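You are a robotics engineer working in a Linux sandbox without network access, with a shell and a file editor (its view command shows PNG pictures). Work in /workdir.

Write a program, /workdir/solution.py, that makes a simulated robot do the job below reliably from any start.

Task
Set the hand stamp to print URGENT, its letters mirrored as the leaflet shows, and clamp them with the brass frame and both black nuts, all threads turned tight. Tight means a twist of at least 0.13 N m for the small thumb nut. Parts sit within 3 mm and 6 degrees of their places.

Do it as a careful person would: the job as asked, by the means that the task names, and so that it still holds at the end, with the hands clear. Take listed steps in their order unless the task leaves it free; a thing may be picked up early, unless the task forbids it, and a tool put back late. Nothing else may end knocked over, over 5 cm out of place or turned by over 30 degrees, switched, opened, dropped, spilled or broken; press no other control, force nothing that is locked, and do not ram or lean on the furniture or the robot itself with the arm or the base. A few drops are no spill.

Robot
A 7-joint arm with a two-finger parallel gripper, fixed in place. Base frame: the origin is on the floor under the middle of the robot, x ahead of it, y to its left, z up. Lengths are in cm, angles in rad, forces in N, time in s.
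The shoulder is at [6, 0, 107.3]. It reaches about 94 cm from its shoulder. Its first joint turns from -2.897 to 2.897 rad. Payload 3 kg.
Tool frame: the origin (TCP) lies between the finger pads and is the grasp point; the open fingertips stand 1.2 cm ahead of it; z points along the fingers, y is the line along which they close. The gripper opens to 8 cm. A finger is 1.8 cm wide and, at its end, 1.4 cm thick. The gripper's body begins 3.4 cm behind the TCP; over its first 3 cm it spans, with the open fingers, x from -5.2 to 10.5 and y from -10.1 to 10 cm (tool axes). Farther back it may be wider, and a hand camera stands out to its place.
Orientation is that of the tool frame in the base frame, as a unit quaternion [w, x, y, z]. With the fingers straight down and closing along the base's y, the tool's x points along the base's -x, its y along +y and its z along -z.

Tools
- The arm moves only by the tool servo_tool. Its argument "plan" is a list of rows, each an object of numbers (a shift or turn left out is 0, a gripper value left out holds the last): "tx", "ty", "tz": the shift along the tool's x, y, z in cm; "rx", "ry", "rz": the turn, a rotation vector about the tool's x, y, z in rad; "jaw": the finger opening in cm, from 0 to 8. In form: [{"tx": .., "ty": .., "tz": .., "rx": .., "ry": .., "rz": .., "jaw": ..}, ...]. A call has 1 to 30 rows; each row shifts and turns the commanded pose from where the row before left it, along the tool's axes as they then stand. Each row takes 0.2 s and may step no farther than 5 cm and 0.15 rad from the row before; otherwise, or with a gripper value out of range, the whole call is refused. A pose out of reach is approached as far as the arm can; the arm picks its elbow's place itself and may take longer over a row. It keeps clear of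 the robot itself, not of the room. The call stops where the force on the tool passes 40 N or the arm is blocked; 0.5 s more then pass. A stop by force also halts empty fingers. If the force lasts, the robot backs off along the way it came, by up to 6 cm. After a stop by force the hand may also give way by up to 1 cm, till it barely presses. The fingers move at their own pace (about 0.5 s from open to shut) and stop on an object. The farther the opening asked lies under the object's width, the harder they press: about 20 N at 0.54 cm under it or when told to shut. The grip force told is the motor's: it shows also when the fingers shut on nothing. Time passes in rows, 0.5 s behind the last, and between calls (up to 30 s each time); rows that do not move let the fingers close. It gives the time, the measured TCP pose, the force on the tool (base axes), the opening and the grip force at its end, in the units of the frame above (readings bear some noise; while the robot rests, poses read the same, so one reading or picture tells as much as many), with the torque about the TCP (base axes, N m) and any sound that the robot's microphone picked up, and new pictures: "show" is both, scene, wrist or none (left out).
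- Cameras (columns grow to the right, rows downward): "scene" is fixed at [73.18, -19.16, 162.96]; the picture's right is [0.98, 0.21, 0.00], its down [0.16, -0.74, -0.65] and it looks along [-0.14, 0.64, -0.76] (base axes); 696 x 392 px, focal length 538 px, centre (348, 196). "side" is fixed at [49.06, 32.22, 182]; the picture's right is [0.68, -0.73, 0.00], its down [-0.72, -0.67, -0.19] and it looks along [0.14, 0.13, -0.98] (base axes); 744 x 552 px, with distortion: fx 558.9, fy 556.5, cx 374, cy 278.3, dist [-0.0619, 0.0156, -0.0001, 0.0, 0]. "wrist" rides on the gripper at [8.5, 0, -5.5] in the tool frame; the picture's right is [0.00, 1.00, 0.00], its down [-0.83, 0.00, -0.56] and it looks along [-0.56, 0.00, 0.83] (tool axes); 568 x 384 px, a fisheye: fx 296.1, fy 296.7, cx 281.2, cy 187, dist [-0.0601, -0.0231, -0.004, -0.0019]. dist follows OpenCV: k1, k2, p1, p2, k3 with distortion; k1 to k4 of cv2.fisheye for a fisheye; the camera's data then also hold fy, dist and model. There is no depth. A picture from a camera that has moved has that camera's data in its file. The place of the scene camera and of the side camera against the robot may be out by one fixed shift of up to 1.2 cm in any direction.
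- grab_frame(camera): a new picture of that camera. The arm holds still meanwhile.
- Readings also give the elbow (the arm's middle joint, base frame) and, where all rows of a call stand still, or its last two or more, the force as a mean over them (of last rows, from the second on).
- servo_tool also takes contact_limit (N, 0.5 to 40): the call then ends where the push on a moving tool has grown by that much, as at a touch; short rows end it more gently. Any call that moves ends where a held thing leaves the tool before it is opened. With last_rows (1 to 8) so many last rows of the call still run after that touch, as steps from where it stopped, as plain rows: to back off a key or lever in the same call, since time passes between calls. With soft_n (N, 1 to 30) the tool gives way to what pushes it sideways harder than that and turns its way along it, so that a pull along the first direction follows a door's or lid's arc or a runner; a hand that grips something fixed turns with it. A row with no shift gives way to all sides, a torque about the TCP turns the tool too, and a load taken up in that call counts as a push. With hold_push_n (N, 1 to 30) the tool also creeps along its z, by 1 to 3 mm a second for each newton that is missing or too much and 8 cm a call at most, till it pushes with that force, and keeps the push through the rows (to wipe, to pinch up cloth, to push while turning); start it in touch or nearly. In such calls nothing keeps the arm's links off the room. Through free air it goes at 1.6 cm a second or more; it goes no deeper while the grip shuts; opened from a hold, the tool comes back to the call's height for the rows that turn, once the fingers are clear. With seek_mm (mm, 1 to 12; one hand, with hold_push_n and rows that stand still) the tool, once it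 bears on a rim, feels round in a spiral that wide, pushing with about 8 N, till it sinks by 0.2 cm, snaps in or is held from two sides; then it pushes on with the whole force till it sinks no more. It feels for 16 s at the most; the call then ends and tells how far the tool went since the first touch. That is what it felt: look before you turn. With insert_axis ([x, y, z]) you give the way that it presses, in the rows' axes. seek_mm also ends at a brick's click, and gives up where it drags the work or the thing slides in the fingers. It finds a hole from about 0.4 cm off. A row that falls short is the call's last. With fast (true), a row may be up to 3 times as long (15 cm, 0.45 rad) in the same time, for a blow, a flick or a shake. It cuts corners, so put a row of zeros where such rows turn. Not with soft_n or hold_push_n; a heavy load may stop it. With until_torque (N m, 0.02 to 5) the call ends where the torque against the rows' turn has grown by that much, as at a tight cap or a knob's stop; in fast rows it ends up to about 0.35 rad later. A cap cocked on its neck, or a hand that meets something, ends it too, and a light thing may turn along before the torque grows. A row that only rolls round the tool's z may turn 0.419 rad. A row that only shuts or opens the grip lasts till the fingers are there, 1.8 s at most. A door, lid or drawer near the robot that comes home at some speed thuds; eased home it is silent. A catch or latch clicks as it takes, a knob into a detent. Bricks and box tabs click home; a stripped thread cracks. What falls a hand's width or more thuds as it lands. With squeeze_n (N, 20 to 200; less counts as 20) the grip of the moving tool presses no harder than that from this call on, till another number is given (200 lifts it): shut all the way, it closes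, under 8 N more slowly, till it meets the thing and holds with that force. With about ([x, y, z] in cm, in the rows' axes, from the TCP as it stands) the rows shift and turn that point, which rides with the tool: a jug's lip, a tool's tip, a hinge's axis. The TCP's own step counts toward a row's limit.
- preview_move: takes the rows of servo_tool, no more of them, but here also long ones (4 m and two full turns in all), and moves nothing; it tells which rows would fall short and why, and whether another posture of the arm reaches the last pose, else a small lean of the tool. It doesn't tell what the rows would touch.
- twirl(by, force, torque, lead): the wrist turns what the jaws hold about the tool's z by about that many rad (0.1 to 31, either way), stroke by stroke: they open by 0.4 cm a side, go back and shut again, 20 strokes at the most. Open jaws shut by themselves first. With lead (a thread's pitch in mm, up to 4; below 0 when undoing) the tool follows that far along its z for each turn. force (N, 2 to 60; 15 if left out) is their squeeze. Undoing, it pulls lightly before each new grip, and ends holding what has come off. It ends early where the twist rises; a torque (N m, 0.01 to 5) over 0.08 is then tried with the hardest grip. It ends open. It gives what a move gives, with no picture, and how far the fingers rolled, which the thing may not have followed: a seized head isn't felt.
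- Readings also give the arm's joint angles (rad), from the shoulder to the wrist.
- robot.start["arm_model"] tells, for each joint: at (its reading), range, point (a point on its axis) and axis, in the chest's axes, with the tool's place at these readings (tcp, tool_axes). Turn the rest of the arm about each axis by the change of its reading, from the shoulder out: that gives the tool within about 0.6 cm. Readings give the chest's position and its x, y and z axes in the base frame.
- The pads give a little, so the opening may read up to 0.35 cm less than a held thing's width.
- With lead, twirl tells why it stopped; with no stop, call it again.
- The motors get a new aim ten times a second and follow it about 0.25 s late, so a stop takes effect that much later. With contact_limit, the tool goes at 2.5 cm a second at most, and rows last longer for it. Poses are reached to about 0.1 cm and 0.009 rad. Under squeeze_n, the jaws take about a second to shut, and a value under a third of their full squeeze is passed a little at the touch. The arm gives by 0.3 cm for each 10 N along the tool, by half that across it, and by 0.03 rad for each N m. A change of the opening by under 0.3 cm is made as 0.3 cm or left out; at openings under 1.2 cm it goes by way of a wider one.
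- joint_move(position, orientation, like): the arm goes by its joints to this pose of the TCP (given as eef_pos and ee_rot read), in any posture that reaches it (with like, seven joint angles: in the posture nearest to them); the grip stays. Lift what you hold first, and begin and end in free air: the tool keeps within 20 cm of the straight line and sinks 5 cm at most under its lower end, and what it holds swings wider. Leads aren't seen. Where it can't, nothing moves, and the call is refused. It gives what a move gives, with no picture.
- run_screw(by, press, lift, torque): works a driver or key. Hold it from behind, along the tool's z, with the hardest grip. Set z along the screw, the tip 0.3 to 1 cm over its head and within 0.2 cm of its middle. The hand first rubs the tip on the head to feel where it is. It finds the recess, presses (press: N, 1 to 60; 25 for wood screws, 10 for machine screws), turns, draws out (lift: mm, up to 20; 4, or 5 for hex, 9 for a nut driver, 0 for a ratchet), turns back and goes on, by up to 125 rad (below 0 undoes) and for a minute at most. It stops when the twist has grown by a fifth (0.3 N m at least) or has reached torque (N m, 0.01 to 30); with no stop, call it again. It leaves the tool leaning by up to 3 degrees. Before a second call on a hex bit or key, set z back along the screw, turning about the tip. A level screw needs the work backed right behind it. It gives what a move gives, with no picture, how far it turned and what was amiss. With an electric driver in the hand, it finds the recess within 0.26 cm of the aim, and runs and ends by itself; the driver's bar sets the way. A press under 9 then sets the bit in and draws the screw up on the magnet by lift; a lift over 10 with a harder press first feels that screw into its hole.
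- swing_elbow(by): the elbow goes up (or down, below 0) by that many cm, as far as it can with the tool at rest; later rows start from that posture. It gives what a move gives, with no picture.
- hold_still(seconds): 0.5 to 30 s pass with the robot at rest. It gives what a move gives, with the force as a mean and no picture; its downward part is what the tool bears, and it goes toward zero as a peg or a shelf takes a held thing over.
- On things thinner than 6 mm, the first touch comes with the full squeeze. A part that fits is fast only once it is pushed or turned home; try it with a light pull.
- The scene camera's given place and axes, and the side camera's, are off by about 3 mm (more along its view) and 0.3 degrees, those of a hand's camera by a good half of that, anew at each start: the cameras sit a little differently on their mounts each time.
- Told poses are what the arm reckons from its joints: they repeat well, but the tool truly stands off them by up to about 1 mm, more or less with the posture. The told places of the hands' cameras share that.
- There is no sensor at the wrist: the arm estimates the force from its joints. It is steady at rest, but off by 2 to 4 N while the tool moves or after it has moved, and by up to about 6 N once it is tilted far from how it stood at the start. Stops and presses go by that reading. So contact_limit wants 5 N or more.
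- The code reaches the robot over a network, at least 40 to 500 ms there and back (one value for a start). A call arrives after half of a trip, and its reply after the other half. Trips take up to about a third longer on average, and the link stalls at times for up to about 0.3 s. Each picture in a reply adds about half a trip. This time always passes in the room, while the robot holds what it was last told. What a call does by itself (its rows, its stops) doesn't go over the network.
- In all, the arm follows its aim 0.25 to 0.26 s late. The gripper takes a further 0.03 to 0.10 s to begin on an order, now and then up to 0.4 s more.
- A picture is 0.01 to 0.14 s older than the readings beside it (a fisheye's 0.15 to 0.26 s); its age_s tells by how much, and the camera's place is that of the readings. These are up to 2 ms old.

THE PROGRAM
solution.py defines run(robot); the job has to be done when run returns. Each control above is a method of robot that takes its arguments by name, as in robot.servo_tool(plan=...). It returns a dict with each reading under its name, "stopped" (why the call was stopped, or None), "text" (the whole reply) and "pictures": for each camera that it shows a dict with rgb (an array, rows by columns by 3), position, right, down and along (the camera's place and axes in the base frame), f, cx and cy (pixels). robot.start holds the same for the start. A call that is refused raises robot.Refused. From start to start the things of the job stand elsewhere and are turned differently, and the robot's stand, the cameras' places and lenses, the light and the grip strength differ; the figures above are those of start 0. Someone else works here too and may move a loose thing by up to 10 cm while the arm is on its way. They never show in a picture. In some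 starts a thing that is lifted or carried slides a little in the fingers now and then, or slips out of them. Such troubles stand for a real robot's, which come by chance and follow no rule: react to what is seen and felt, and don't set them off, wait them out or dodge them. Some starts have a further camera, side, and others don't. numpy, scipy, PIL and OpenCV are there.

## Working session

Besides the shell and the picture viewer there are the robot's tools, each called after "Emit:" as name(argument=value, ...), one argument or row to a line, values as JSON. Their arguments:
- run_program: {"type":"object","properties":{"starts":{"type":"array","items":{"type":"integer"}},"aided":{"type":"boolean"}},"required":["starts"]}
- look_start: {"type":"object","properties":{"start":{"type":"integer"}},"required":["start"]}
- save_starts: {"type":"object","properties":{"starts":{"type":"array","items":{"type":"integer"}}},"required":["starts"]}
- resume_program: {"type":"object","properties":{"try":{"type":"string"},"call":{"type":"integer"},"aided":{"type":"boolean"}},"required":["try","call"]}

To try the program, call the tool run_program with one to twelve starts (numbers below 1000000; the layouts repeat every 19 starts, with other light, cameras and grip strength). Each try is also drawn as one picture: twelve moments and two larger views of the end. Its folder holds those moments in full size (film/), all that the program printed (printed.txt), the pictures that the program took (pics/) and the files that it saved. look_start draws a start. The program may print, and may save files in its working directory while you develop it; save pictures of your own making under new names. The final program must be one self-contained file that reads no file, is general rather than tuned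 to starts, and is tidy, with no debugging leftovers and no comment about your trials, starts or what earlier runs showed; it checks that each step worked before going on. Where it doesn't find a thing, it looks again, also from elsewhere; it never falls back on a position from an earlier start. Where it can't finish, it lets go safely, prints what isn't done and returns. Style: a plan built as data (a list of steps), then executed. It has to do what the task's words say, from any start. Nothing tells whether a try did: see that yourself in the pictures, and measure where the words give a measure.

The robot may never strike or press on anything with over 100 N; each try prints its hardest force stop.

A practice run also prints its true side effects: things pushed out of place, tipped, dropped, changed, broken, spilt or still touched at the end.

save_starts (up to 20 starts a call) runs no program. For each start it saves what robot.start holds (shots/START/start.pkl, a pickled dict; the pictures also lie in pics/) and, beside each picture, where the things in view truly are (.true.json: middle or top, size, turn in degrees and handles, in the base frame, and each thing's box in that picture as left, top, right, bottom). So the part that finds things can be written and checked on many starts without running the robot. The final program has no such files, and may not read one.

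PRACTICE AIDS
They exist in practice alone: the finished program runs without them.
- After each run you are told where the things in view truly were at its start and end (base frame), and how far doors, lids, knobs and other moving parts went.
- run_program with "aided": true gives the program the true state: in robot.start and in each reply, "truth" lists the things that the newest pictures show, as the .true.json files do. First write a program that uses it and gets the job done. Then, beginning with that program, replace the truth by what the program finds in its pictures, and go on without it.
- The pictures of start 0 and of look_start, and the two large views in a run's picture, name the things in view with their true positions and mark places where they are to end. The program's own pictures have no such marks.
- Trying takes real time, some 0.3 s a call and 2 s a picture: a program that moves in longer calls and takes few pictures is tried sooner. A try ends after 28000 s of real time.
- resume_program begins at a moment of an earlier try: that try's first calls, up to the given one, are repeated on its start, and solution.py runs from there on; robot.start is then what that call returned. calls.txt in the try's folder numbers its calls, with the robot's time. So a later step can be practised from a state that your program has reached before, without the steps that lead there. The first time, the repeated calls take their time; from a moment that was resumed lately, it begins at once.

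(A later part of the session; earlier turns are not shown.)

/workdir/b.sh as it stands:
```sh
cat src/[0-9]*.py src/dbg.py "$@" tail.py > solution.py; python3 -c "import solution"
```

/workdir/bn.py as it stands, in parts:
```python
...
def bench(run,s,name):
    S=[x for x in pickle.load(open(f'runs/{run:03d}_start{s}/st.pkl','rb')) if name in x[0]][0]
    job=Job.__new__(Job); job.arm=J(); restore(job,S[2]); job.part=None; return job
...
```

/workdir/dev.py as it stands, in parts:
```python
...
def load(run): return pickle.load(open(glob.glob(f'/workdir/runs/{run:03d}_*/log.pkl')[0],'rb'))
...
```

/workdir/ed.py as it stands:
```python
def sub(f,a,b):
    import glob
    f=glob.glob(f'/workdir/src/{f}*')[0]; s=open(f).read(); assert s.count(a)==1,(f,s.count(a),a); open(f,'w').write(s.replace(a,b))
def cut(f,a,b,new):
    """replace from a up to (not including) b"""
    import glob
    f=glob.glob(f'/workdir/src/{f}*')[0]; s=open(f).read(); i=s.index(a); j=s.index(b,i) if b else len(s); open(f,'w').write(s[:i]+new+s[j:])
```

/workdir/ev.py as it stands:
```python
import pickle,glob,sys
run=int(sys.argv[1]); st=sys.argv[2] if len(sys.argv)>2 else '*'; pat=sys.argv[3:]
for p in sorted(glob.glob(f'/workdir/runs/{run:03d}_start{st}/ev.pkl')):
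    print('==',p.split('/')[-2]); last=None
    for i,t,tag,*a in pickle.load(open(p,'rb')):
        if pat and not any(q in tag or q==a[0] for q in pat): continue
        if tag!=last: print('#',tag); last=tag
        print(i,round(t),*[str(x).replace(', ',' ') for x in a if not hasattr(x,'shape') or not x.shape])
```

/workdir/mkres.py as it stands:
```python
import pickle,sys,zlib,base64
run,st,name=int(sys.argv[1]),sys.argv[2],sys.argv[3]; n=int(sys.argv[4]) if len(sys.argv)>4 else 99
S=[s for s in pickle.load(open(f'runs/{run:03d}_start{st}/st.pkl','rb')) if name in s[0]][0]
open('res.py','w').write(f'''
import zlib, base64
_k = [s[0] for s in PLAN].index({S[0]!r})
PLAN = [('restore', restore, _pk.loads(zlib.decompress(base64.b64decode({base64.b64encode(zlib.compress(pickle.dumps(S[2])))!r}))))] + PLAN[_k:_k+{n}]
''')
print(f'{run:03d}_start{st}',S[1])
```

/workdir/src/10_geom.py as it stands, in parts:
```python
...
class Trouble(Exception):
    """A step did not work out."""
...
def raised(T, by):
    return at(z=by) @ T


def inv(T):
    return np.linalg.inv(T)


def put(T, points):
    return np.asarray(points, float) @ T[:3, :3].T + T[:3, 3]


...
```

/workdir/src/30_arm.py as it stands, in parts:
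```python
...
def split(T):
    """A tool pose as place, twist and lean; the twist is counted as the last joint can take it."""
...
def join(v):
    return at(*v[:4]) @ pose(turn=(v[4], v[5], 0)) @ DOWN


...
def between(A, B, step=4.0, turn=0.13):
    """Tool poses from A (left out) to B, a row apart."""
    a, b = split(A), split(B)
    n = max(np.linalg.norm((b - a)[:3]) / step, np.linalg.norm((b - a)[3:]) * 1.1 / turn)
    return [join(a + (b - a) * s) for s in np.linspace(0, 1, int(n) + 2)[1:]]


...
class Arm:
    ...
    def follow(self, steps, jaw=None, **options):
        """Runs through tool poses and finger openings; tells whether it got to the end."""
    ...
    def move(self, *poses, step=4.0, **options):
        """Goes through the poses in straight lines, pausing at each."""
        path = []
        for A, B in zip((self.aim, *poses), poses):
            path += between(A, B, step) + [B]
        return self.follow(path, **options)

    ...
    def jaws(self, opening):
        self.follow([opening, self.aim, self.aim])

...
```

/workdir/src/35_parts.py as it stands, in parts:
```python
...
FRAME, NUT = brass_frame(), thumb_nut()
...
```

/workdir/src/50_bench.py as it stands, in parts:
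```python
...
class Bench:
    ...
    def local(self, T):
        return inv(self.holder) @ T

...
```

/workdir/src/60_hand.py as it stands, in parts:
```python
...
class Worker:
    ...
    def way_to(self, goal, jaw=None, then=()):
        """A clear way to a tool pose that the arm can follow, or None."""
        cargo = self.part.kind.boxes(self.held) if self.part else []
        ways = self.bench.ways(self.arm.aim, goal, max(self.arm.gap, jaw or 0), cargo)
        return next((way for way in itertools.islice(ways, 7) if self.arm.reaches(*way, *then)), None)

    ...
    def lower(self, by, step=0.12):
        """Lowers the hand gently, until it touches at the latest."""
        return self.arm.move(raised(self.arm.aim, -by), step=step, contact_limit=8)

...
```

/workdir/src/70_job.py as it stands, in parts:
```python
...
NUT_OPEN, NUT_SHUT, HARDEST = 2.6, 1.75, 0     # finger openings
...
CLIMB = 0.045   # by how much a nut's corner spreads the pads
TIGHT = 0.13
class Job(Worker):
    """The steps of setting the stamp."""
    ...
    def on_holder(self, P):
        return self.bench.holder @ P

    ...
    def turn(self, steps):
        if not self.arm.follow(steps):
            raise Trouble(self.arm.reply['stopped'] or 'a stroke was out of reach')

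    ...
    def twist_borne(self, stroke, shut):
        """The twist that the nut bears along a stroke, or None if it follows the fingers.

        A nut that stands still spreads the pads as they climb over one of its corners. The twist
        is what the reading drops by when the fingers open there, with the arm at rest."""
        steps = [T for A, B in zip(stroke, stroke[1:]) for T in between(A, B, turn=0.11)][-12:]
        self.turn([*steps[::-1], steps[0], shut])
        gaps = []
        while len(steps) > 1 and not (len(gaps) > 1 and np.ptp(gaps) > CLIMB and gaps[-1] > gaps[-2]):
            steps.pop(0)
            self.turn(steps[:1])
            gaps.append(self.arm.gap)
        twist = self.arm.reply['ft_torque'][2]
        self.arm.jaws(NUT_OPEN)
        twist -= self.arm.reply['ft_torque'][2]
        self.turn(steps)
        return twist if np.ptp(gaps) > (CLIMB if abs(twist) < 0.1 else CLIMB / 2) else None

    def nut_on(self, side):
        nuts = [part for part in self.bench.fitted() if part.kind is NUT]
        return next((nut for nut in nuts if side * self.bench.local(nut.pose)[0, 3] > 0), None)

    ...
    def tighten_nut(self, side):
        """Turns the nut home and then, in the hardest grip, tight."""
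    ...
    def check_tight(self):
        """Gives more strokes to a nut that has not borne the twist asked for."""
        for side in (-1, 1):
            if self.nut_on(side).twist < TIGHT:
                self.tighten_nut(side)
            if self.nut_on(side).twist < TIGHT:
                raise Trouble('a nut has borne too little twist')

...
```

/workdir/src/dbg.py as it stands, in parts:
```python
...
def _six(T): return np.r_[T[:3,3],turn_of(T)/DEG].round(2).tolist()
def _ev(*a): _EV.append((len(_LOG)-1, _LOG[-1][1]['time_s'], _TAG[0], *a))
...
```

```bash
cd /workdir && cat > /tmp/e1.py <<'EOF'
from ed import *
cut('70', "        gaps = []\n        while len(steps) > 1", "    def nut_on(self, side):", '''        gaps, borne = [], None
        while borne is None and len(steps) > 1:
            steps.pop(0)
            self.turn(steps[:1])
            gaps.append(self.arm.gap)
            if np.ptp(gaps) > CLIMB / 2 and (gaps[-1] > gaps[-2] or len(steps) == 1):
                twist = self.arm.reply['ft_torque'][2]
                self.arm.jaws(NUT_OPEN)
                twist -= self.arm.reply['ft_torque'][2]
                if np.ptp(gaps) > CLIMB or abs(twist) > TIGHT / 2:
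                    borne = twist
                else:
                    self.arm.jaws(shut)
        self.turn([NUT_OPEN, *steps])
        return borne

''')
EOF
python3 /tmp/e1.py && sh b.sh && cat src/10_geom.py src/20_view.py src/25_calib.py
```

```text
import copy
import functools
import itertools
from dataclasses import dataclass

import cv2
import numpy as np
from scipy import ndimage
from scipy.spatial.transform import Rotation

DEG = np.pi / 180


class Trouble(Exception):
    """A step did not work out."""


# ---------------------------------------------------------------- poses

def pose(shift=(0, 0, 0), turn=(0, 0, 0)):
    """A 4 x 4 pose from a shift and a rotation vector."""
    T = np.eye(4)
    T[:3, :3] = cv2.Rodrigues(np.array(turn, float))[0]
    T[:3, 3] = shift
    return T


def at(x=0.0, y=0.0, z=0.0, yaw=0.0):
    return pose((x, y, z), (0, 0, yaw))


def raised(T, by):
    return at(z=by) @ T


def inv(T):
    return np.linalg.inv(T)


def put(T, points):
    return np.asarray(points, float) @ T[:3, :3].T + T[:3, 3]


def turn_of(T):
    return Rotation.from_matrix(T[:3, :3]).as_rotvec()


def yaw_of(T):
    return np.arctan2(T[1, 0], T[0, 0])


def tilt_of(T):
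    return np.arccos(np.clip(T[2, 2], -1, 1))


def apart(A, B):
    return np.linalg.norm(A[:3, 3] - B[:3, 3])


def level(T, z):
    """The pose set upright at height z."""
    return at(T[0, 3], T[1, 3], z, yaw_of(T))


def wrap(angle):
    return (angle + np.pi) % (2 * np.pi) - np.pi


class Box:
    """A box, given by its spans along the axes of a pose."""

    def __init__(self, xs, ys, zs, T=np.eye(4)):
        spans = np.array([xs, ys, zs], float)
        self.half = np.abs(spans[:, 1] - spans[:, 0]) / 2
        self.T = T @ pose(spans.mean(1))

    def moved(self, T):
        return Box(*np.outer(self.half, (-1, 1)), T @ self.T)

    def grown(self, by):
        return Box(*np.outer(self.half + by, (-1, 1)), self.T)

    def local(self, points):
        return (points - self.T[:3, 3]) @ self.T[:3, :3]

    def distance(self, points):
        out = np.abs(self.local(points)) - self.half
        return np.linalg.norm(np.maximum(out, 0), axis=-1) + np.minimum(out.max(-1), 0)

    def skin(self, step):
        """Points all over the box."""
        axes = [np.linspace(-h, h, int(np.ceil(2 * h / step)) + 1) for h in self.half]
        grid = np.stack(np.meshgrid(*axes), -1).reshape(-1, 3)
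        return put(self.T, grid[(np.abs(grid) > self.half - 1e-6).any(1)])

    def hides(self, eye, points):
        """Which points the box hides from the eye."""
        a = self.local(eye)
        d = self.local(points) - a + 1e-9
        t0, t1 = (-self.half - a) / d, (self.half - a) / d
        enter, leave = np.minimum(t0, t1).max(-1), np.maximum(t0, t1).min(-1)
        return (enter < leave) & (leave > 0) & (enter < 0.995)


# ---------------------------------------------------------------- the hand

TIP = 1.2
DOWN = pose(turn=(0, np.pi, 0))
MOUNT = pose((8.5, 0, -5.5), (0, -0.5976, 0)) @ at(yaw=np.pi / 2)
HAND = [Box((-2.6, 2.6), (-10.1, 10.1), (-11, -3.4)), Box((-5.3, -2.6), (-1.7, 1.7), (-9, -3.9))]
STALK = [Box((2.6, 10.6), (-1.8, 1.8), (-11, -3.9)), Box((-6, 6), (-9, 9), (-24, -11))]


def fingers(gap):
    """The two fingers as boxes in the tool frame."""
    boxes = []
    for side in (-1, 1):
        y = side * (gap / 2 + np.array([0, 1.4, 0.7, 2.1, 2.7]))
        boxes += [Box((-0.9, 0.9), y[[0, 1]], (-0.75, TIP)),
                  Box((-1.0, 1.0), y[[2, 3]], (-1.6, -0.75)),
                  Box((-1.05, 1.05), y[[2, 4]], (-3.4, -1.6))]
    return boxes


# ---------------------------------------------------------------- pictures

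TONES = {
    'grey': lambda r, g, b: (r + g + b) / 3,
    'blue': lambda r, g, b: b,
    'red': lambda r, g, b: 200 * (r - g) / (r + g + 10),
    'brass': lambda r, g, b: 400 * (g - 0.6 * r - 0.4 * b) / (r + g + 10),
    'pale': lambda r, g, b: 200 * (3 * g - 2.2 * r - 0.8 * b) / (r + g + 10),
    'wood': lambda r, g, b: 200 * (r - b) / (r + b + 40),
    'warm': lambda r, g, b: 2 * r - b,
}


class View:
    """A picture of the hand's fisheye camera, with what hides the scene from it."""

    def __init__(self, picture, eye, blockers=()):
        self.rgb = picture['rgb'].astype(np.float32)
        self.focal = np.array([picture['f'], picture['fy']])
        self.centre = np.array([picture['cx'], picture['cy']])
        self.lens = np.r_[picture['dist'][::-1], 1]
        self.eye = eye
        self.place = eye[:3, 3]
        self.blockers = list(blockers)
        self.tones = {}

    def behind(self, boxes):
        """The same picture with more things in the way."""
        view = copy.copy(self)
        view.blockers = self.blockers + list(boxes)
        return view

    def tone(self, name):
        if name not in self.tones:
            self.tones[name] = TONES[name](*np.moveaxis(self.rgb, 2, 0))
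        return self.tones[name]

    def over_table(self, name):
        """A tone, counted from the level that it has on the table's wood."""
        wood = self.tone('wood')[::4, ::4]
        low, high = np.percentile(wood, (65, 85))
        return self.tone(name) - np.median(self.tone(name)[::4, ::4][(wood >= low) & (wood <= high)])

    def project(self, points):
        q = (points - self.place) @ self.eye[:3, :3]
        r = np.hypot(q[..., 0], q[..., 1]) + 1e-9
        angle = np.minimum(np.arctan2(r, q[..., 2]), 1.3)
        return self.centre + self.focal * q[..., :2] * (angle * np.polyval(self.lens, angle ** 2) / r)[..., None]

    def on_plane(self, pixels, z):
        """Where the pixels' rays meet the level plane at height z."""
        q = (np.asarray(pixels, float) - self.centre) / self.focal
        r = np.linalg.norm(q, axis=-1, keepdims=True) + 1e-9
        angle = r
        for _ in range(8):
            angle = r / np.polyval(self.lens, np.minimum(angle, 1.3) ** 2)
        rays = np.concatenate([q / r * np.sin(angle), np.cos(angle)], -1) @ self.eye[:3, :3].T
        return self.place + rays * (z - self.place[2]) / np.minimum(rays[..., 2:], -0.05)

    def sees(self, points, margin=4):
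        uv = self.project(points)
        seen = (uv > margin).all(-1) & (uv < np.array(self.rgb.shape[1::-1]) - margin).all(-1)
        seen &= np.linalg.norm(uv - self.centre, axis=-1) < 280 - margin
        for box in self.blockers:
            seen &= ~box.hides(self.place, points)
        return seen

    def sample(self, tone, uv):
        return ndimage.map_coordinates(self.tone(tone), [uv[..., 1], uv[..., 0]], order=1, mode='nearest')


def grid(T, half_x, half_y, step):
    """Points on the xy plane of a pose; rows run along its y."""
    x, y = (np.arange(-round(h / step), round(h / step) + 1) * step for h in (half_x, half_y))
    x, y = np.meshgrid(x, y)
    return put(T, np.stack([x, y, 0 * x], -1))


class Outline:
    """Edges of a flat face that stands out in one tone, anticlockwise round it.

    With a wall, the face is the top of a prism that shows in the same tone all over."""

    def __init__(self, loops, z, tone, sign=1, wall=0.0, step=0.25, trim=0.15):
        self.loops = [np.array(loop, float) for loop in loops]
        self.z, self.tone, self.sign, self.wall = z, tone, sign, wall
        points, along = [], []
        for loop in self.loops:
            for a, b in zip(loop, np.roll(loop, -1, 0)):
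                length = np.linalg.norm(b - a)
                count = int(max(length - 2 * trim, 0) / step) + 1
                for s in length / 2 + (np.arange(count) - (count - 1) / 2) * step:
                    points.append([*(a + (b - a) * s / length), z])
                    along.append([*(b - a) / length, 0])
        self.points, self.along = np.array(points), np.array(along)
        self.out = np.cross(self.along, [0, 0, 1])
        self.mask = np.zeros((400, 400), np.uint8)
        cv2.fillPoly(self.mask, [np.int32(np.round(loop * 100 + 200)) for loop in self.loops], 1)

    def covers(self, points, eye):
        """Whether the prism is seen from the eye (own frame) in line with these points."""
        covered = np.zeros(points.shape[:-1], bool)
        for z in np.linspace(self.z - self.wall, self.z, 4):
            q = eye[:2] + (points - eye)[..., :2] * (z - eye[2]) / (points[..., 2:] - eye[2])
            q = np.clip(np.round(q * 100 + 200), 0, 399).astype(int)
            covered |= self.mask[q[..., 1], q[..., 0]] > 0
        return covered

    def visible(self, eye):
        """The points of the silhouette, seen from the eye (own frame), and which of them count."""
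        points = self.points.copy()
        if not self.wall:
            return points, np.full(len(points), eye[2] > self.z)
        points[((eye - points) * self.out).sum(1) > 0, 2] -= self.wall
        clear = ~self.covers(points + 0.03 * self.out, eye) & ~self.covers(points + 0.1 * self.out, eye)
        return points, clear & (eye[2] > self.z)


def rectangle(x, y):
    return [(-x, -y), (x, -y), (x, y), (-x, y)]


def circle(radius, x=0.0, count=16):
    """The polygon whose sides touch the circle."""
    a = np.arange(count) * 2 * np.pi / count
    return np.c_[np.cos(a), np.sin(a)] * radius / np.cos(np.pi / count) + (x, 0)


def find_edges(view, tone, sign, points, along, out, reach):
    """For each model point, the steepest fall of the tone across its edge, within reach pixels."""
    uv = view.project(points)
    tangent = view.project(points + 0.01 * along) - uv
    normal = tangent[:, ::-1] * [1, -1] / (np.linalg.norm(tangent, axis=1, keepdims=True) + 1e-12)
    normal *= np.sign(((view.project(points + 0.01 * out) - uv) * normal).sum(1, keepdims=True))
    s = np.arange(-reach - 2, reach + 2.01, 0.25)
    slope = 4 * ndimage.gaussian_filter1d(view.sample(tone, uv[:, None] + s[:, None] * normal[:, None]), 3, order=1)
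    slope = -sign * slope if sign else np.abs(slope)
    k = np.argmax((slope * (1 - 0.4 * (s / reach) ** 2))[:, 8:-8], 1) + 8
    i = np.arange(len(k))
    for _ in range(2):
        k = np.clip(k + np.argmax([slope[i, k - 1], slope[i, k] + 1e-6, slope[i, k + 1]], 0) - 1, 7, len(s) - 8)
    a, b, c = slope[i, k - 1], slope[i, k], slope[i, k + 1]
    offset = s[k] + 0.25 * np.clip((a - c) / (2 * (a - 2 * b + c) - 1e-9), -1, 1)
    return uv + offset[:, None] * normal, normal, np.where((b >= a) & (b >= c), b, 0)


def solve(residuals, spread, start=None, rounds=4):
    """Robust least squares on pixel residuals, with each unknown held near 0 by its spread."""
    spread = np.asarray(spread, float)
    free = np.flatnonzero(spread)
    x = np.zeros(len(spread)) if start is None else start.copy()
    r = residuals(x)
    J = np.array([(residuals(x + 1e-4 * np.eye(len(x))[k]) - r) / 1e-4 for k in free]).T
    for _ in range(rounds):
        weight = 1 / (1 + (r / max(0.3, 1.5 * np.median(np.abs(r)))) ** 2)
        prior = 1 / spread[free] ** 2
        step = np.linalg.solve((J.T * weight) @ J + np.diag(prior), -(J.T * weight) @ r - prior * x[free])
        x[free] += step
        r = r + J @ step
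    return x, r


FLAT = (1, 1, 0, 0, 0, 0.3)
RAISED = (1, 1, 0.5, 0, 0, 0.3)
FREE = (1, 1, 0.5, 0.2, 0.2, 0.3)


def fit(outlines, guess, views, spread=FLAT, reaches=(5, 3, 2, 2), floor=4):
    """Moves a model from its guessed pose onto the edges in the views.

    The spread tells how far each of its own six axes may give. Returns the pose and the share of
    the visible edge points that agree with it."""
    x, share = np.zeros(7), 0.0
    T = guess
    for reach in reaches:
        found, expected = [], 0
        for view, line in itertools.product(views, outlines):
            points, ok = line.visible(put(inv(T), view.place))
            ok = ok & view.sees(put(T, points))
            if not ok.any():
                continue
            expected += ok.sum()
            uv, normal, strength = find_edges(view, line.tone, line.sign, put(T, points[ok]),
                                              line.along[ok] @ T[:3, :3].T, line.out[ok] @ T[:3, :3].T, reach)
            good = strength > floor
            found.append((view, points[ok][good], uv[good], normal[good]))
        if sum(len(f[1]) for f in found) < 10:
            return T, 0.0

        def residuals(x):
            moved = guess @ pose(x[:3], x[3:6])
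            return np.concatenate([((v.project(put(moved, p)) - uv) * n).sum(1) for v, p, uv, n in found]) + x[6]

        x, r = solve(residuals, (*spread, 0.3), x)
        T = guess @ pose(x[:3], x[3:6])
        share = (np.abs(r) < 0.8).sum() / expected
    return T, share


def find_mount(picture):
    """The hand camera's pose in the tool frame, from the borders of the wide open finger pads."""
    points, along, out = [], [], []
    for side, s in itertools.product((-1, 1), np.linspace(-0.6, 0.6, 12)):
        points += [(0.95, side * (4.885 - 0.017 * s), 0.3 + s), (s, side * 4.74, -0.645)]
        along += [(0, 0, 1), (1, 0, 0)]
        out += [(0, side, 0)] * 2
    points, along, out = (np.array(a, float) for a in (points, along, out))

    def view(x):
        return View(picture, pose(x[:3]) @ MOUNT @ pose(turn=x[3:]))

    x = np.zeros(6)
    for reach in (14, 8, 3, 2):
        uv, normal, strength = find_edges(view(x), 'grey', -1, points, along, out, reach)
        good = strength > 4
        if good.sum() < 30:
            return None
        x, r = solve(lambda x: ((view(x).project(points) - uv) * normal).sum(1)[good], [1] * 3 + [0.003] * 3, x)
    return view(x).eye if np.percentile(np.abs(r), 80) < 0.7 else None
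```

```bash
cd /workdir && cat src/40_find.py; sed -n 1,262p src/60_hand.py
```

```text
# ---------------------------------------------------------------- finding things

STENCIL_YAWS = np.arange(0, 360, 6) * DEG


def patches(mask, least):
    """The pixels (x, y) of each connected patch of a mask."""
    labels, _ = ndimage.label(mask, np.ones((3, 3)))
    for k, (rows, cols) in enumerate(ndimage.find_objects(labels), 1):
        y, x = np.nonzero(labels[rows, cols] == k)
        if len(x) >= least:
            yield np.c_[x + cols.start, y + rows.start]


def spots(view, mask, z, radii, reach):
    """The middles of the mask's patches that have one of these radii on the level plane at z."""
    for pixels in patches(mask, 12):
        middle, radius = cv2.minEnclosingCircle(np.float32(view.on_plane(pixels, z)[:, :2]))
        point = np.array([*middle, z])
        ray = view.place - point
        near = np.linalg.norm(ray) < min(reach, 2 * ray[2])
        if near and radii[0] < radius < radii[1] and view.sees(grid(pose(point), 0.8, 0.8, 0.8)).all():
            yield point


def find_bars(view, tone, sign, z, span, window, count):
    """Likely poses of an 18.6 x 3.6 face at height z, with a window in it or none."""
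    step = 0.3
    points = grid(at(*view.on_plane(view.centre - (0, 60), z)), span, span, step)
    image, seen = sign * view.sample(tone, view.project(points)), view.sees(points)
    image[~seen] = np.median(image[seen])
    yaws, scores = np.arange(0, 180, 4) * DEG, []
    for yaw in yaws:
        x, y, _ = np.abs(np.moveaxis(grid(at(yaw=-yaw), 11, 11, step), 2, 0))
        face = (x < 9.3) & (y < 1.8) & ~(window & (x < 5.3) & (y < 0.9))
        round_it = (x < 10.5) & (y < 2.8) & ~face
        scores.append(cv2.filter2D(image, -1, face / face.sum() - round_it / round_it.sum()))
    best, which = np.max(scores, 0), np.argmax(scores, 0)
    for _ in range(count):
        cell = np.unravel_index(np.argmax(best), best.shape)
        yield at(*points[cell], yaws[which[cell]])
        best[np.linalg.norm(points - points[cell], axis=-1) < 6] = -np.inf


def find_holder(view):
    """The holder's pose, or None."""
    guesses = find_bars(view, 'wood', -1, TABLE + HOLDER_HEIGHT, 50, False, 4)
    fits = [fit([HOLDER_FACE], T, [view], FLAT, (8, 5, 3, 2)) for T in guesses]
    T, share = max(fits, key=lambda f: f[1])
    if share < 0.5:
        return None
    return T if T[:3, 1] @ (T[:3, 3] - SHOULDER) > 0 else T @ at(yaw=np.pi)


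def find_frame(view, floor=TABLE):
    """The brass frame's pose, if it lies at a height or a little above; it may be cut off by the picture's edge."""
    for T in find_bars(view, 'brass', 1, floor + 1.5, 30, True, 2):
        T, share = fit(FRAME.outlines, T @ at(z=-0.4), [view], (1, 1, 1, 0.03, 0.05, 0.1), (10, 6, 3, 2))
        if share > 0.5 and -0.6 < T[2, 3] - floor < 3:
            yield FRAME, T
            return


def is_whole(view, kind, T):
    return kind is not FRAME or view.sees(put(T, [(x, y, FRAME_THICKNESS) for x, y in rectangle(9.3, 1.8)])).sum() >= 3


def find_nuts(view, floor=TABLE, spread=NUT.spread):
    """The poses of the nuts that lie flat at a height."""
    dark = view.over_table('wood') < -26
    if floor > TABLE:
        dark &= view.over_table('grey') < -25
    for point in spots(view, dark, floor + NUT_HEIGHT, (0.8, 1.7), 34):
        T, share = fit(NUT.outlines, at(*point[:2], floor), [view], spread)
        shows_hole = fit(NUT.outlines[1:], T, [view], NUT.spread, (2,))[1] > 0.6
        if share > NUT.least_share and (shows_hole or floor > TABLE):
            yield NUT, T


def normalised(rows):
    rows = rows - rows.mean(-1, keepdims=True)
    return rows / (np.linalg.norm(rows, axis=-1, keepdims=True) + 1e-9)


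@functools.cache
def stencils(kind):
    """A block's letter at each turn, as small pictures."""
    mask = cv2.GaussianBlur(np.float32(kind.outlines[0].mask), (0, 0), 10)
    pictures = []
    for yaw in STENCIL_YAWS:
        x, y, _ = np.int32(np.moveaxis(grid(at(yaw=-yaw), 1.2, 1.2, 0.1), 2, 0) * 100 + 200).clip(0, 399)
        pictures.append(mask[y, x].ravel())
    return normalised(np.array(pictures))


def read_letter(view, point):
    """How well, by which block and in which pose the red shape at a point is matched."""
    image = view.sample('red', view.project(grid(pose(point), 1.7, 1.7, 0.1)))
    windows = normalised(np.lib.stride_tricks.sliding_window_view(image, (25, 25)).reshape(11, 11, -1))
    scores = np.array([windows @ stencils(kind).T for kind in KINDS.values()])
    which, row, col, k = np.unravel_index(np.argmax(scores), scores.shape)
    return scores.max(), list(KINDS.values())[which], pose(point) @ at((col - 5) * 0.1, (row - 5) * 0.1, -2.35, STENCIL_YAWS[k])


def find_letters(view, floor=TABLE, spread=FLAT):
    """The kinds and poses of the blocks that stand upright at a height."""
    for point in spots(view, view.over_table('red') > 22, floor + 2.35, (0.6, 1.5), 28):
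        score, kind, T = read_letter(view, point)
        if score > (0.8 if spread is FLAT else 0.7):
            T, share = fit(kind.outlines, T, [view], spread, (4, 3, 2, 2))
            if share > kind.least_share:
                yield kind, T


def likeness(view, kind, points):
    """How much more like a part than like the table the points look: up to 1, and down to -1 for red."""
    uv, seen = view.project(points), view.sees(points)
    if seen.sum() < 50:
        return np.zeros(seen.shape, np.float32)
    wood, pale = (tone - np.median(tone[seen]) for tone in (view.sample('wood', uv), view.sample('pale', uv)))
    return np.float32(seen * (np.clip(-wood / 40, 0, 1) if kind is NUT else np.clip(pale / 12, -1, 1) * (wood > -40)))


def silhouette(kind, T, eye, points):
    """What likeness would give for a fallen part at a pose."""
    hidden = [box.hides(eye, 2 * points - eye) for box in kind.boxes(T)]
    if kind.upright is NUT:
        return np.float32(np.any(hidden, 0))
    body = hidden[0] | hidden[1]
    faces_eye = kind.boxes(T)[2].local(eye)[2] > 0
    return np.float32(np.where(hidden[2] & (faces_eye | ~body), -0.6, body))


def match_fallen(view, kinds, point, yaws):
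    """How well, by which way of lying and in which pose a fallen part explains what is seen over a point."""
    middle = point + (0, 0, 1.1)
    x, y, z = view.place - middle
    points = grid(at(*middle, np.arctan2(y, x)) @ pose(turn=(0, np.arctan2(np.hypot(x, y), z), 0)), 3.0, 3.0, 0.1)
    image = cv2.GaussianBlur(likeness(view, kinds[0].upright, points), (0, 0), 0.8)
    matches = []
    for kind, yaw in itertools.product(kinds, yaws):
        stencil = cv2.GaussianBlur(silhouette(kind, at(*point, yaw), view.place, points[8:-8, 8:-8]), (0, 0), 0.8)
        _, score, _, (col, row) = cv2.minMaxLoc(cv2.matchTemplate(image, stencil, cv2.TM_CCOEFF_NORMED))
        matches.append((score, kind, yaw, points[row + 22, col + 22]))
    score, kind, yaw, seen = max(matches, key=lambda match: match[0])
    return score, kind, at(*view.on_plane(view.project(seen), middle[2])[:2], point[2], yaw)




# ---------------------------------------------------------------- looking, taking and carrying

HOVER = 3.2
# Places to look at, in the holder's frame: first in front of it, then farther out.
NEAR_PLACES = ((-15, -6), (-14, -21), (14, -21), (15, -6))
FAR_PLACES = ((0, -13), (0, -25), (-28, -22), (-26, -8), (-20, 4), (0, 6), (20, 4), (26, -14))


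class Worker:
    """Finds parts on the bench, takes them and carries them."""

    def __init__(self, robot):
        self.robot = robot
        self.arm = Arm(robot)
        self.mount = None
        self.bench = None
        self.part = None        # what the hand holds,
        self.grip = None        # in which grip,
        self.held = None        # its pose in the tool frame,
        self.looked = None      # and the pose that its picture gave when it was taken
        self.spoilt = []        # tool poses at which taking a part went wrong

    def look(self):
        picture, T = self.arm.picture(), self.arm.pose
        return View(picture, T @ self.mount, [box.moved(T) for box in fingers(self.arm.gap) + HAND[:1]])

    def way_to(self, goal, jaw=None, then=()):
        """A clear way to a tool pose that the arm can follow, or None."""
        cargo = self.part.kind.boxes(self.held) if self.part else []
        ways = self.bench.ways(self.arm.aim, goal, max(self.arm.gap, jaw or 0), cargo)
        return next((way for way in itertools.islice(ways, 7) if self.arm.reaches(*way, *then)), None)

    def move(self, *poses, **options):
        """Moves through poses; anything that stops the arm is trouble."""
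        if not self.arm.move(*poses, **options):
            raise Trouble(self.arm.reply['stopped'] or 'a pose was out of reach')

    def travel(self, goal, jaw=None, then=()):
        way = self.way_to(goal, jaw, then)
        if way is None:
            raise Trouble('there is no clear way')
        self.move(*way, jaw=jaw, step=2.5 if self.part else 4)

    def look_at(self, point, distance=21, leans=(20, 0, 35), yaws=(90, 0, 180, 270, 45, 135, 225)):
        """A view of a point from the handiest pose that can be reached, or None."""
        poses = []
        for lean, yaw in itertools.product(leans, yaws):
            T = at(yaw=yaw_of(self.bench.holder) + yaw * DEG) @ pose(turn=(0, lean * DEG, 0)) @ DOWN
            T[:3, 3] = point - put(T @ MOUNT, distance * np.array([0, -0.25, 0.97]))
            poses.append((leans.index(lean) + 0.4 * abs(twist_of(T) - twist_of(self.arm.aim)), T))
        for _, T in sorted(poses, key=lambda entry: entry[0]):
            if stretch(T) > 33 and self.bench.allows(T, 8, margin=1) and (way := self.way_to(T, 8)):
                self.move(*way, jaw=8)
                return self.look()
        return None

    def survey(self, point, distance=21):
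        """Looks at a point and notes what lies on the table about it; returns the view, or None."""
        if view := self.look_at(point, distance):
            self.bench.chart(view)
            self.bench.scan(view)
        return view

    def search(self, kind, point):
        """Looks about a point for a part, be it upright, fallen over or astray on the holder."""
        bench, view = self.bench, self.survey(point, 26 if kind is FRAME else 21)
        if view and not bench.loose(kind):
            bench.scan_holder(view, kind)
        for spot in bench.strangers(view, kind)[:3] if view and kind is not FRAME else ():
            if not bench.loose(kind) and (close := self.look_at(spot, 15)):
                bench.scan(close, with_frame=False)
                if not bench.loose(kind):
                    bench.scan_fallen(close, kind, spot)

    def locate(self, kind):
        """A loose part of a kind, looked for all over the bench if none is known."""
        bench = self.bench
        places = [bench.on_table(*place)[:3, 3] for place in FAR_PLACES + NEAR_PLACES] + [bench.holder[:3, 3]]
        while not bench.loose(kind):
            if not places:
                raise Trouble(f'the {kind.name} is not to be seen')
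            if (lead := bench.leads.get(kind)) is not None:
                self.search(kind, lead)
                places.sort(key=lambda point: np.linalg.norm((point - lead)[:2]))
                del bench.leads[kind]
            if not bench.loose(kind):
                self.search(kind, places.pop(0))
        return min(bench.loose(kind), key=lambda part: apart(part.pose, self.arm.pose))

    def lose(self, part):
        """Notes that a part is no longer known to lie anywhere; returns the point below the hand as a lead."""
        x, y, _ = self.bench.local(self.arm.pose)[:3, 3]
        lead = np.r_[self.arm.pose[:2, 3], TABLE + HOLDER_HEIGHT * (abs(x) < 11 and abs(y) < 3.5)]
        self.bench.leads[part.kind.upright or part.kind] = lead
        self.bench.forget(part)
        self.part = None
        return lead

    def tool_for(self, P, grip):
        """The tool pose for a grip on a part at P, with the fingertips kept off the table."""
        T = grip.turned(P) @ grip.tool
        tips = put(T, [(x, y, TIP) for x, y in rectangle(0.9, grip.width / 2 + 1.4)])
        return raised(T, max(0, TABLE + 0.1 - tips[:, 2].min()))

    def holds_for(self, kind, P, grips, skip=()):
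        """The grips that the hand has room for on a part at P, each with the pose to take the part in."""
        for grip in sorted(grips, key=lambda grip: grip.cost):
            for turn in kind.turns:
                T = self.tool_for(P @ at(yaw=turn), grip)
                if within_reach(raised(T, HOVER)) and self.bench.allows(T, grip.opening, skip):
                    yield grip, P @ at(yaw=turn), T

    def best_holds(self, part, grips, home=None):
        def cost(hold):
            grip, _, T = hold
            turning = abs(twist_of(T) - twist_of(self.arm.aim if home is None else home @ grip.tool))
            failures = sum(apart(T, S) < 0.6 and np.linalg.norm(turn_of(inv(S) @ T)) < 0.15 for S in self.spoilt)
            return grip.cost + self.bench.overhang(T) + 0.15 * turning + 2 * failures

        return sorted(self.holds_for(part.kind, part.pose, grips, [part]), key=cost)

    def approach(self, grip, T):
        """Goes to hover over a grip, if the arm can get there and down to it."""
        way = self.way_to(raised(T, HOVER), grip.opening, then=[T])
        if way:
            self.move(*way, jaw=grip.opening)
        return bool(way)

    def take(self, part, grip, P):
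        """From the hover, looks again and grips the part; false if it no longer lies there."""
        kind, view, seen = part.kind, self.look(), P
        self.bench.scan(view, with_frame=False)
        if kind.outlines:
            seen, share = fit(kind.outlines, P, [self.bench.past_stand(view)], kind.spread, (10, 6, 3, 2, 2))
            if share < kind.least_share or apart(seen, P) > 0.8:
                if apart(part.pose, P) < 0.8:
                    self.lose(part)
                return False
        if part.kind is not kind:
            return False
        part.pose = seen
        T = self.tool_for(seen, grip)
        if not self.bench.allows(T, grip.opening, [part], margin=0.1):
            return False
        self.lose(part)
        self.spoilt.append(T)
        self.move(T, contact_limit=12)
        self.arm.jaws(0)
        if not -0.5 < self.arm.gap - grip.width < (1.5 if any(grip.skew) or kind.upright else 0.3):
            raise Trouble(f'the grip on the {kind.name} closed to {self.arm.gap} cm')
        self.part, self.grip = part, grip
        self.held = inv(self.arm.pose) @ grip.turned(seen)
        self.held[1, 3] = inv(grip.tool)[1, 3]
        self.looked = self.fit_held(self.look(), self.held) if not any(grip.skew) else None
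        self.move(raised(self.arm.aim, 2), step=0.7)
        self.spoilt.pop()
        return True

    def fit_held(self, view, guess):
        """The held part's pose in the tool frame as a picture shows it, or None."""
        kind = self.part.kind
        along = (0.05, 0.03, 0.3, 0.005, 0.04, 0.005)
        spread = along if abs(guess[1, 1]) > 0.7 else np.array(along)[[1, 0, 2, 4, 3, 5]]
        T, share = fit(kind.outlines, self.arm.pose @ guess, [view], spread, (14, 8, 4, 2, 2))
        return inv(self.arm.pose) @ T if share > 0.8 * kind.least_share else None

    def check_held(self, view):
        """Takes up how the part has slid in the fingers since it was taken."""
        if self.arm.gap < self.grip.width - 0.6:
            raise Trouble(f'the {self.part.kind.name} left the hand')
        now = self.fit_held(view, self.held if self.looked is None else self.looked)
        if now is not None and self.part.kind is FRAME:
            self.held = self.looked = now
        elif now is not None and self.looked is not None:
            self.held, self.looked = now @ inv(self.looked) @ self.held, now

    def place(self, P, **options):
        """Brings the held part closely to a pose."""
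        return self.arm.settle(P @ inv(self.held), **options)

    def lower(self, by, step=0.12):
        """Lowers the hand gently, until it touches at the latest."""
        return self.arm.move(raised(self.arm.aim, -by), step=step, contact_limit=8)

    def release(self, lift=2.6):
        """Opens the fingers a little and lifts the hand off; returns the part."""
        part, self.part = self.part, None
        part.pose = self.arm.pose @ self.held
        self.arm.jaws(self.arm.gap + 0.9)
        self.move(raised(self.arm.aim, lift), step=0.9)
        return part

    def free_poses(self, kind, near):
        """Poses at which a part can be set on the table, the nearest to a point first."""
        places = [self.bench.on_table(x, y) for x in range(-18, 19, 3) for y in range(-25, -10, 2)]
        middle = self.bench.on_table(0, -16)
        for place in sorted(places, key=lambda T: np.linalg.norm(T[:3, 3] - near) + 0.5 * apart(T, middle)):
            for yaw in np.arange(0, 360, 30) * DEG:
                if self.bench.is_free(kind, place @ at(yaw=yaw)):
                    yield place @ at(yaw=yaw)

    def set_down(self, P):
        """Sets the held part on the table at a pose; returns the part."""
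        self.travel(raised(P, HOVER) @ inv(self.held))
        self.check_held(self.look())
        self.move(raised(P, 0.7) @ inv(self.held))
        self.lower(0.65)
        part = self.release()
        part.pose, self.bench.heading = P, yaw_of(P)
        self.bench.parts.append(part)
        return part

    def put_away(self, tipped=0.0):
        """Sets the held part down at the nearest free place, tipped back by an angle; returns the part."""
        kind, turn = self.part.kind, pose(turn=(0, -tipped, 0))
        turn = raised(turn, -put(turn, kind.skin)[:, 2].min())
        places = (P @ turn for P in self.free_poses(kind, self.arm.pose[:3, 3]))
        places = (P for P in places if self.is_easy(P @ inv(self.held))
                  and self.bench.allows(P @ inv(self.held), self.grip.opening) and not self.bench.overhang(P @ inv(self.held)))
        for P in sorted(itertools.islice(places, 12), key=lambda P: abs(twist_of(P @ inv(self.held)) - twist_of(self.arm.aim))):
            if self.way_to(raised(P, HOVER) @ inv(self.held), then=[P @ inv(self.held)]):
                return self.set_down(P)
        raise Trouble(f'there is no free place for the {kind.name}')

    def stand_up(self):
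        """Tips the fallen part in the hand so far that it drops onto its foot when it is let go."""
        self.lose(self.put_away(TIPPING))

    def shift(self, part, grips):
        """Moves a part to a free place where one of the grips can take it."""
        kind, skip = part.kind, [part]
        self.bench.forget(part)
        places = (P for P in self.free_poses(kind, part.pose[:3, 3])
                  if any(self.bench.overhang(T) == 0 and self.is_easy(T) for _, _, T in self.holds_for(kind, P, grips)))
        places = list(itertools.islice(places, 16))
        self.bench.parts.append(part)
        for grip, P, T in self.best_holds(part, kind.rough_grips):
            fitting = [Q for Q in places if self.is_easy(Q @ grip.tool) and self.bench.allows(Q @ grip.tool, grip.opening, skip)]
            if fitting and self.approach(grip, T):
                if self.take(part, grip, P):
                    self.set_down(min(fitting, key=lambda Q: abs(twist_of(Q @ grip.tool) - twist_of(T))))
                return
        raise Trouble(f'the hand has no room at the {kind.name}')

    def is_easy(self, T):
        """Whether a tool pose is well inside the arm's reach, turned either way."""
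        return 36 < stretch(T) < 68 and all(within_reach(at(*T[:3, 3], yaw) @ at(*-T[:3, 3]) @ T) for yaw in (-0.3, 0.3))

    def fetch(self, kind, home):
        """Takes a part in a grip with which it can be fitted at its home."""
        grips = [grip for grip in kind.grips
                 if all(self.bench.allows(raised(home, z) @ grip.tool, grip.opening, self.bench.fitted(), 0.1)
                        for z in (0.3 if grip.across else 1.0, HOVER))]
        if not grips:
            raise Trouble(f'the place of the {kind.name} is out of reach')
        for _ in range(8):
            part = self.locate(kind)
            wanted = part.tipping_grips or grips
            holds = self.best_holds(part, wanted, home if wanted is grips else None)
            hold = next((hold for hold in holds[:8] if self.approach(hold[0], hold[2])), None)
```

```bash
cd /workdir && cat > /tmp/e1.py <<'EOF'
from ed import *
sub('70', """            if self.nut_on(side).twist < TIGHT:
                self.tighten_nut(side)""", """            if not self.nut_on(side) or self.nut_on(side).twist < TIGHT:
                self.tighten_nut(side)""")
EOF
python3 /tmp/e1.py; cat > xi.py <<'EOF'

ATTEMPTS = 9
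_hover = Job.hover
def _drop_hover(self, P, home):
    if not DROPS: return _hover(self, P, home)
    f = DROPS.pop(0)
    goal = self.on_holder(P) @ inv(self.held)
    if f <= 1:
        way = self.way_to(goal)
        path = [T for A, B in zip([self.arm.aim, *way], way) for T in between(A, B, 2.5)]
        self.arm.follow(path[:max(1, int(f * len(path)))] + [self.arm.gap + 0.5])
    else:
        _hover(self, P, home)
        end = self.on_holder(raised(home, P[2, 3] - home[2, 3])) @ inv(self.held)
        self.arm.move(join(split(goal) + (split(end) - split(goal)) * (f - 1)))
        self.arm.follow([self.arm.gap + 0.5])
    _ev('DROP', f, _six(self.bench.local(self.arm.pose @ self.held)))
    self.arm.follow([self.arm.aim] * 3, show='both')
    _ev('TRUTH', [(th['name'], put(inv(self.bench.holder), th['centre']).round(1).tolist(), th['yaw'], th.get('tilt')) for th in self.arm.reply.get('truth', []) if 'centre' in th and ('brass' in th['name'] if self.part.kind is FRAME else f'letter {self.part.kind.name.lower()}' in th['name'] or self.part.kind is NUT and 'nut' in th['name'])])
    raise Trouble('dropped on purpose')
Job.hover = _drop_hover
EOF
echo "DROPS=[0.2,0.5,0.95]" > xj.py; python3 mkres.py 49 60 "brass frame" 1 && sh b.sh res.py xi.py xj.py
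```

```text
049_start60 148
```

Emit:
resume_program(
  try="049_start60",
  call=148,
  aided=true,
)

```text
start 60: the program ran to its end; ended at 413 s after 70 calls; force stops 0; side effects: none; picture: runs/051_start60/film.png
truly, at the start (base frame, cm): letter u block middle [41.9, 26.9, 75.2], turned -97.0 degrees; letter r block middle [48.6, 46.9, 75.2], turned -99.0 degrees; letter g block middle [80.9, 29.7, 75.2], turned 158.0 degrees; letter e block middle [54.9, 33.2, 75.2], turned 152.0 degrees; letter n block middle [51.1, 52.4, 75.2], turned 58.0 degrees; letter t block middle [31.9, 36.2, 75.2], turned 139.0 degrees; brass frame middle [64.2, 19.1, 75.6], turned -74.0 degrees; small thumb nut middle [45.9, 34.1, 74.5], turned 104.0 degrees; small thumb nut middle [56.6, 13.8, 74.5], turned 113.0 degrees; letter f block middle [40.9, 34.8, 75.2], turned -39.0 degrees; letter c block middle [50.3, 36.0, 75.2], turned -49.0 degrees; stamp holder middle [65.8, 39.6, 79.5], turned -45.0 degrees; red tape gun middle [33.6, 59.6, 76.9], turned 55.0 degrees
truly, at the end (base frame, cm): letter u block middle [68.9, 36.5, 82.6], turned -45.0 degrees; letter r block middle [67.7, 37.7, 82.6], turned -45.0 degrees; letter g block middle [66.4, 38.9, 82.6], turned -45.0 degrees; letter e block middle [65.2, 40.2, 82.6], turned -45.0 degrees; letter n block middle [64.0, 41.4, 82.6], turned 135.0 degrees; letter t block middle [62.7, 42.7, 82.6], turned -45.0 degrees; brass frame middle [65.8, 39.5, 82.4], turned -45.0 degrees; small thumb nut middle [45.8, 34.4, 74.5], turned 104.0 degrees; small thumb nut middle [56.6, 13.8, 74.5], turned 113.0 degrees; stamp holder middle [65.8, 39.6, 79.5], turned -45.0 degrees; frame rest middle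 [64.2, 19.1, 74.7], turned -74.0 degrees; letter c block middle [50.3, 36.0, 75.2], turned -49.0 degrees; sender label middle [88.7, 16.9, 80.5], turned 45.0 degrees; stamp leaflet middle [80.0, 62.7, 87.3], turned -42.0 degrees; green seal middle [92.4, 12.5, 80.6], turned -45.0 degrees; sticker feeder middle [94.7, 14.8, 77.2], turned -45.0 degrees
truly, parts that move: white carton right wall turns from 90 (shut) to 0 (open) degrees: 2 at the start, 2 to 2 on the way, 2 at the end; white carton right top flap turns from 90 (shut) to 0 (open) degrees: -0 at the start, -0 to -0 on the way, -0 at the end; white carton right bottom flap turns from 90 (shut) to 0 (open) degrees: -0 at the start, -0 to -0 on the way, -0 at the end
lay on the brass frame: dropped on purpose
lay on the brass frame: dropped on purpose
lay on the brass frame: dropped on purpose
The stamp is set to URGENT and clamped.
t 413.0 calls 58 cpu 7
```

```bash
cd /workdir && python3 ev.py 51 60 | cut -c1-200
```

```text
== 051_start60
# lay on the brass frame
2 302 take frame grip x0.0 yaw0 lean-0 skew0 [13.34 -15.67 -6.78 0.72 -0.26 -28.49]
3 303 take [-0.15 0.01 -0.01 -0.04 -0.17 -0.16] 0.76
6 308 fit_held [0.02 -0.01 0.01 0.05 -0.07 -0.11] 0.64
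8 312 DROP 0.2 [10.97 -16.96 -3.03 0.54 -0.2 -23.72]
9 314 TRUTH [('brass frame' [10.9 -16.8 -6.6] -68.0 0)]
9 314 TROUBLE dropped on purpose
14 329 take frame grip x-0.0 yaw-180 lean-0 skew0 [10.84 -16.88 -6.7 -0.27 0.39 -23.36]
15 330 take [0.1 0.06 -0.06 0.03 -0.42 -0.15] 0.87
18 335 fit_held [-0.01 0.0 -0.02 -0.01 0.14 0.1] 0.7
20 340 DROP 0.5 [0.03 -16.97 -3.01 0.05 0.02 -0.04]
21 342 TRUTH [('brass frame' [-0.1 -16.9 -8.0] -45.0 0)]
21 342 TROUBLE dropped on purpose
25 349 search frame [-0.0 -16.9 -7.9]
28 356 take frame grip x-0.0 yaw-180 lean-0 skew0 [-0.05 -16.83 -8.03 0.18 0.17 -0.22]
29 357 take [0.05 -0.08 -0.11 -0.0 -0.12 -0.07] 0.88
32 363 fit_held [-0.0 0.0 -0.0 -0.02 0.31 0.02] 0.78
34 368 DROP 0.95 [0.09 -7.43 2.59 -0.02 0.22 -0.25]
35 370 TRUTH [('brass frame' [-0.1 -6.7 -8.0] -46.0 0)]
35 370 TROUBLE dropped on purpose
39 377 search frame [-0.0 -6.7 -8.0]
42 386 take frame grip x7.3 yaw-90 lean34 skew0 [-0.09 -6.65 -8.1 -0.05 -0.85 -0.95]
43 387 take [-0.02 -0.05 0.02 -0.07 0.43 0.3] 0.84
46 392 fit_held [-0.02 -0.01 -0.03 -0.8 0.15 -0.01] 0.81
49 399 fit_held [-0.02 0.01 0.0 0.22 0.21 0.02] 0.82
49 399 refit_holder [-0.02 0.01 0.0 0.0 0.0 0.01] 0.99
51 402 fit_held [-0.01 -0.02 -0.08 0.29 0.33 -0.04] 0.78
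53 407 release [-0.0 0.06 1.39 0.11 -5.49 0.12] [0.6 1.4 -0.2]
56 411 find_placed [0.06 0.01 -0.02 -0.42 0.5 -0.11] 0.8
56 411 find_placed [0.03 0.03 -1.13 0.04 -0.12 0.04] 0.79
```

```bash
cd /workdir && cat > /tmp/g.py <<'EOF'
from dev import *
for p in sorted(glob.glob('runs/0[2-5]*_start*/ev.pkl')):
    E=pickle.load(open(p,'rb')); H=None
    try: st=pickle.load(open(p.replace('ev.pkl','st.pkl'),'rb'))
    except: continue
    if not st: continue
    H=st[-1][2]['holder']; last=None
    for e in E:
        if e[3]=='take' and isinstance(e[4],str): last=e
        if e[3]=='stop' and 'left the tool' in e[4] and 'tighten' not in e[2] and last:
            print(p[5:16],e[2],last[4],last[5],'dt',round(e[1]-last[1]),put(inv(H),e[5]).round(1),'from',last[6][:2], e[4][:18])
EOF
python3 /tmp/g.py
```

```text
021_start70 set the letter T T grip x-0.1 yaw-180 lean20 skew0 dt 9 [-14.300 -14.200  -2.300] from [-15.57, -2.32] stopped in row 10:
022_start44 set on the left nut nut grip x0.0 yaw-180 lean-0 skew0 dt 11 [ -3.400 -20.800  -2.200] from [1.57, -24.77] stopped in row 6: 
028_start31 drops T grip x0.0 yaw90 lean-0 skew0 dt 10 [ -3.200 -22.900  -2.100] from [-2.39, -23.76] stopped in row 3: 
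032_start61 set the letter U U grip x-0.0 yaw-90 lean20 skew0 dt 9 [-15.600 -17.000  -2.100] from [-19.46, -10.95] stopped in row 11:
032_start61 set the letter G G grip x-0.0 yaw-90 lean20 skew0 dt 10 [-10.100 -11.900  -2.200] from [-24.9, -15.83] stopped in row 17:
033_start74 set the letter U U grip x-0.0 yaw-90 lean35 skew0 dt 11 [ 4.000 -9.000 -2.200] from [-18.0, -17.0] stopped in row 13:
036_start66 set on the left nut nut grip x-0.0 yaw0 lean-0 skew0 dt 13 [ -8.000 -16.800   4.200] from [20.81, -17.89] stopped in row 21:
036_start68 set on the left nut nut grip x0.0 yaw-180 lean-0 skew0 dt 10 [ -5.300 -18.700  -2.200] from [1.65, -23.45] stopped in row 7: 
036_start68 set on the left nut nut grip x-0.0 yaw0 lean-0 skew0 dt 10 [ -8.100 -16.900   3.500] from [-1.88, -21.07] stopped in row 10:
037_start71 lay on the brass frame frame grip x-7.3 yaw-90 lean34 skew0 dt 6 [  2.900 -12.500  -3.500] from [10.02, -12.95] stopped in row 4: 
037_start73 set the letter U U grip x-0.0 yaw0 lean-0 skew0 dt 10 [  3.000 -17.100  -2.200] from [2.45, -21.29] stopped in row 12:
037_start73 set the letter E E grip x-0.2 yaw-180 lean-0 skew0 dt 8 [ 22.700 -24.900  -3.600] from [22.4, -24.78] stopped in row 1: 
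037_start75 set the letter N N grip x-0.0 yaw-180 lean-0 skew0 dt 10 [-11.200 -17.100  -2.200] from [-21.35, -17.03] stopped in row 10:
037_start89 set the letter E E grip x-0.2 yaw-180 lean-0 skew0 dt 11 [ -1.300 -16.900  -2.200] from [-0.0, -15.0] stopped in row 17:
039_start71 lay on the brass frame frame grip x-7.3 yaw-90 lean34 skew0 dt 6 [  2.700 -12.600  -3.600] from [10.11, -12.85] stopped in row 4: 
039_start71 lay on the brass frame frame grip x7.3 yaw-90 lean26 skew0 dt 7 [  2.700 -12.600  -3.400] from [10.04, -12.87] stopped in row 4: 
040_start71 set the letter R R grip x-0.1 yaw0 lean-0 skew0 dt 9 [-23.000 -14.700  -2.200] from [-22.97, -5.94] stopped in row 7: 
040_start71 set on the right nut nut grip x0.0 yaw90 lean-0 skew0 dt 8 [ -6.300 -23.300  -2.100] from [-6.28, -23.69] stopped in row 4: 
040_start71 set on the right nut nut grip x0.0 yaw90 lean-0 skew0 dt 12 [ 7.800 -0.200  4.200] from [-6.29, -23.6] stopped in row 21:
040_start86 set on the left nut nut grip x-0.0 yaw-105 lean25 skew0 dt 10 [ -5.200 -11.300  -2.300] from [13.28, -27.77] stopped in row 13:
```

```bash
cd /workdir && sed -i 's/    if not DROPS: return _hover(self, P, home)/    if not DROPS.get(self.part.kind.name): return _hover(self, P, home)/; s/    f = DROPS.pop(0)/    f = DROPS[self.part.kind.name].pop(0)/' xi.py && echo "DROPS=dict(E=[1.0],N=[0.9],T=[1.0],frame=[1.5,1.95])" > xj.py; python3 mkres.py 49 60 "letter E" 4 && sh b.sh res.py xi.py xj.py
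```

```text
049_start60 88
```

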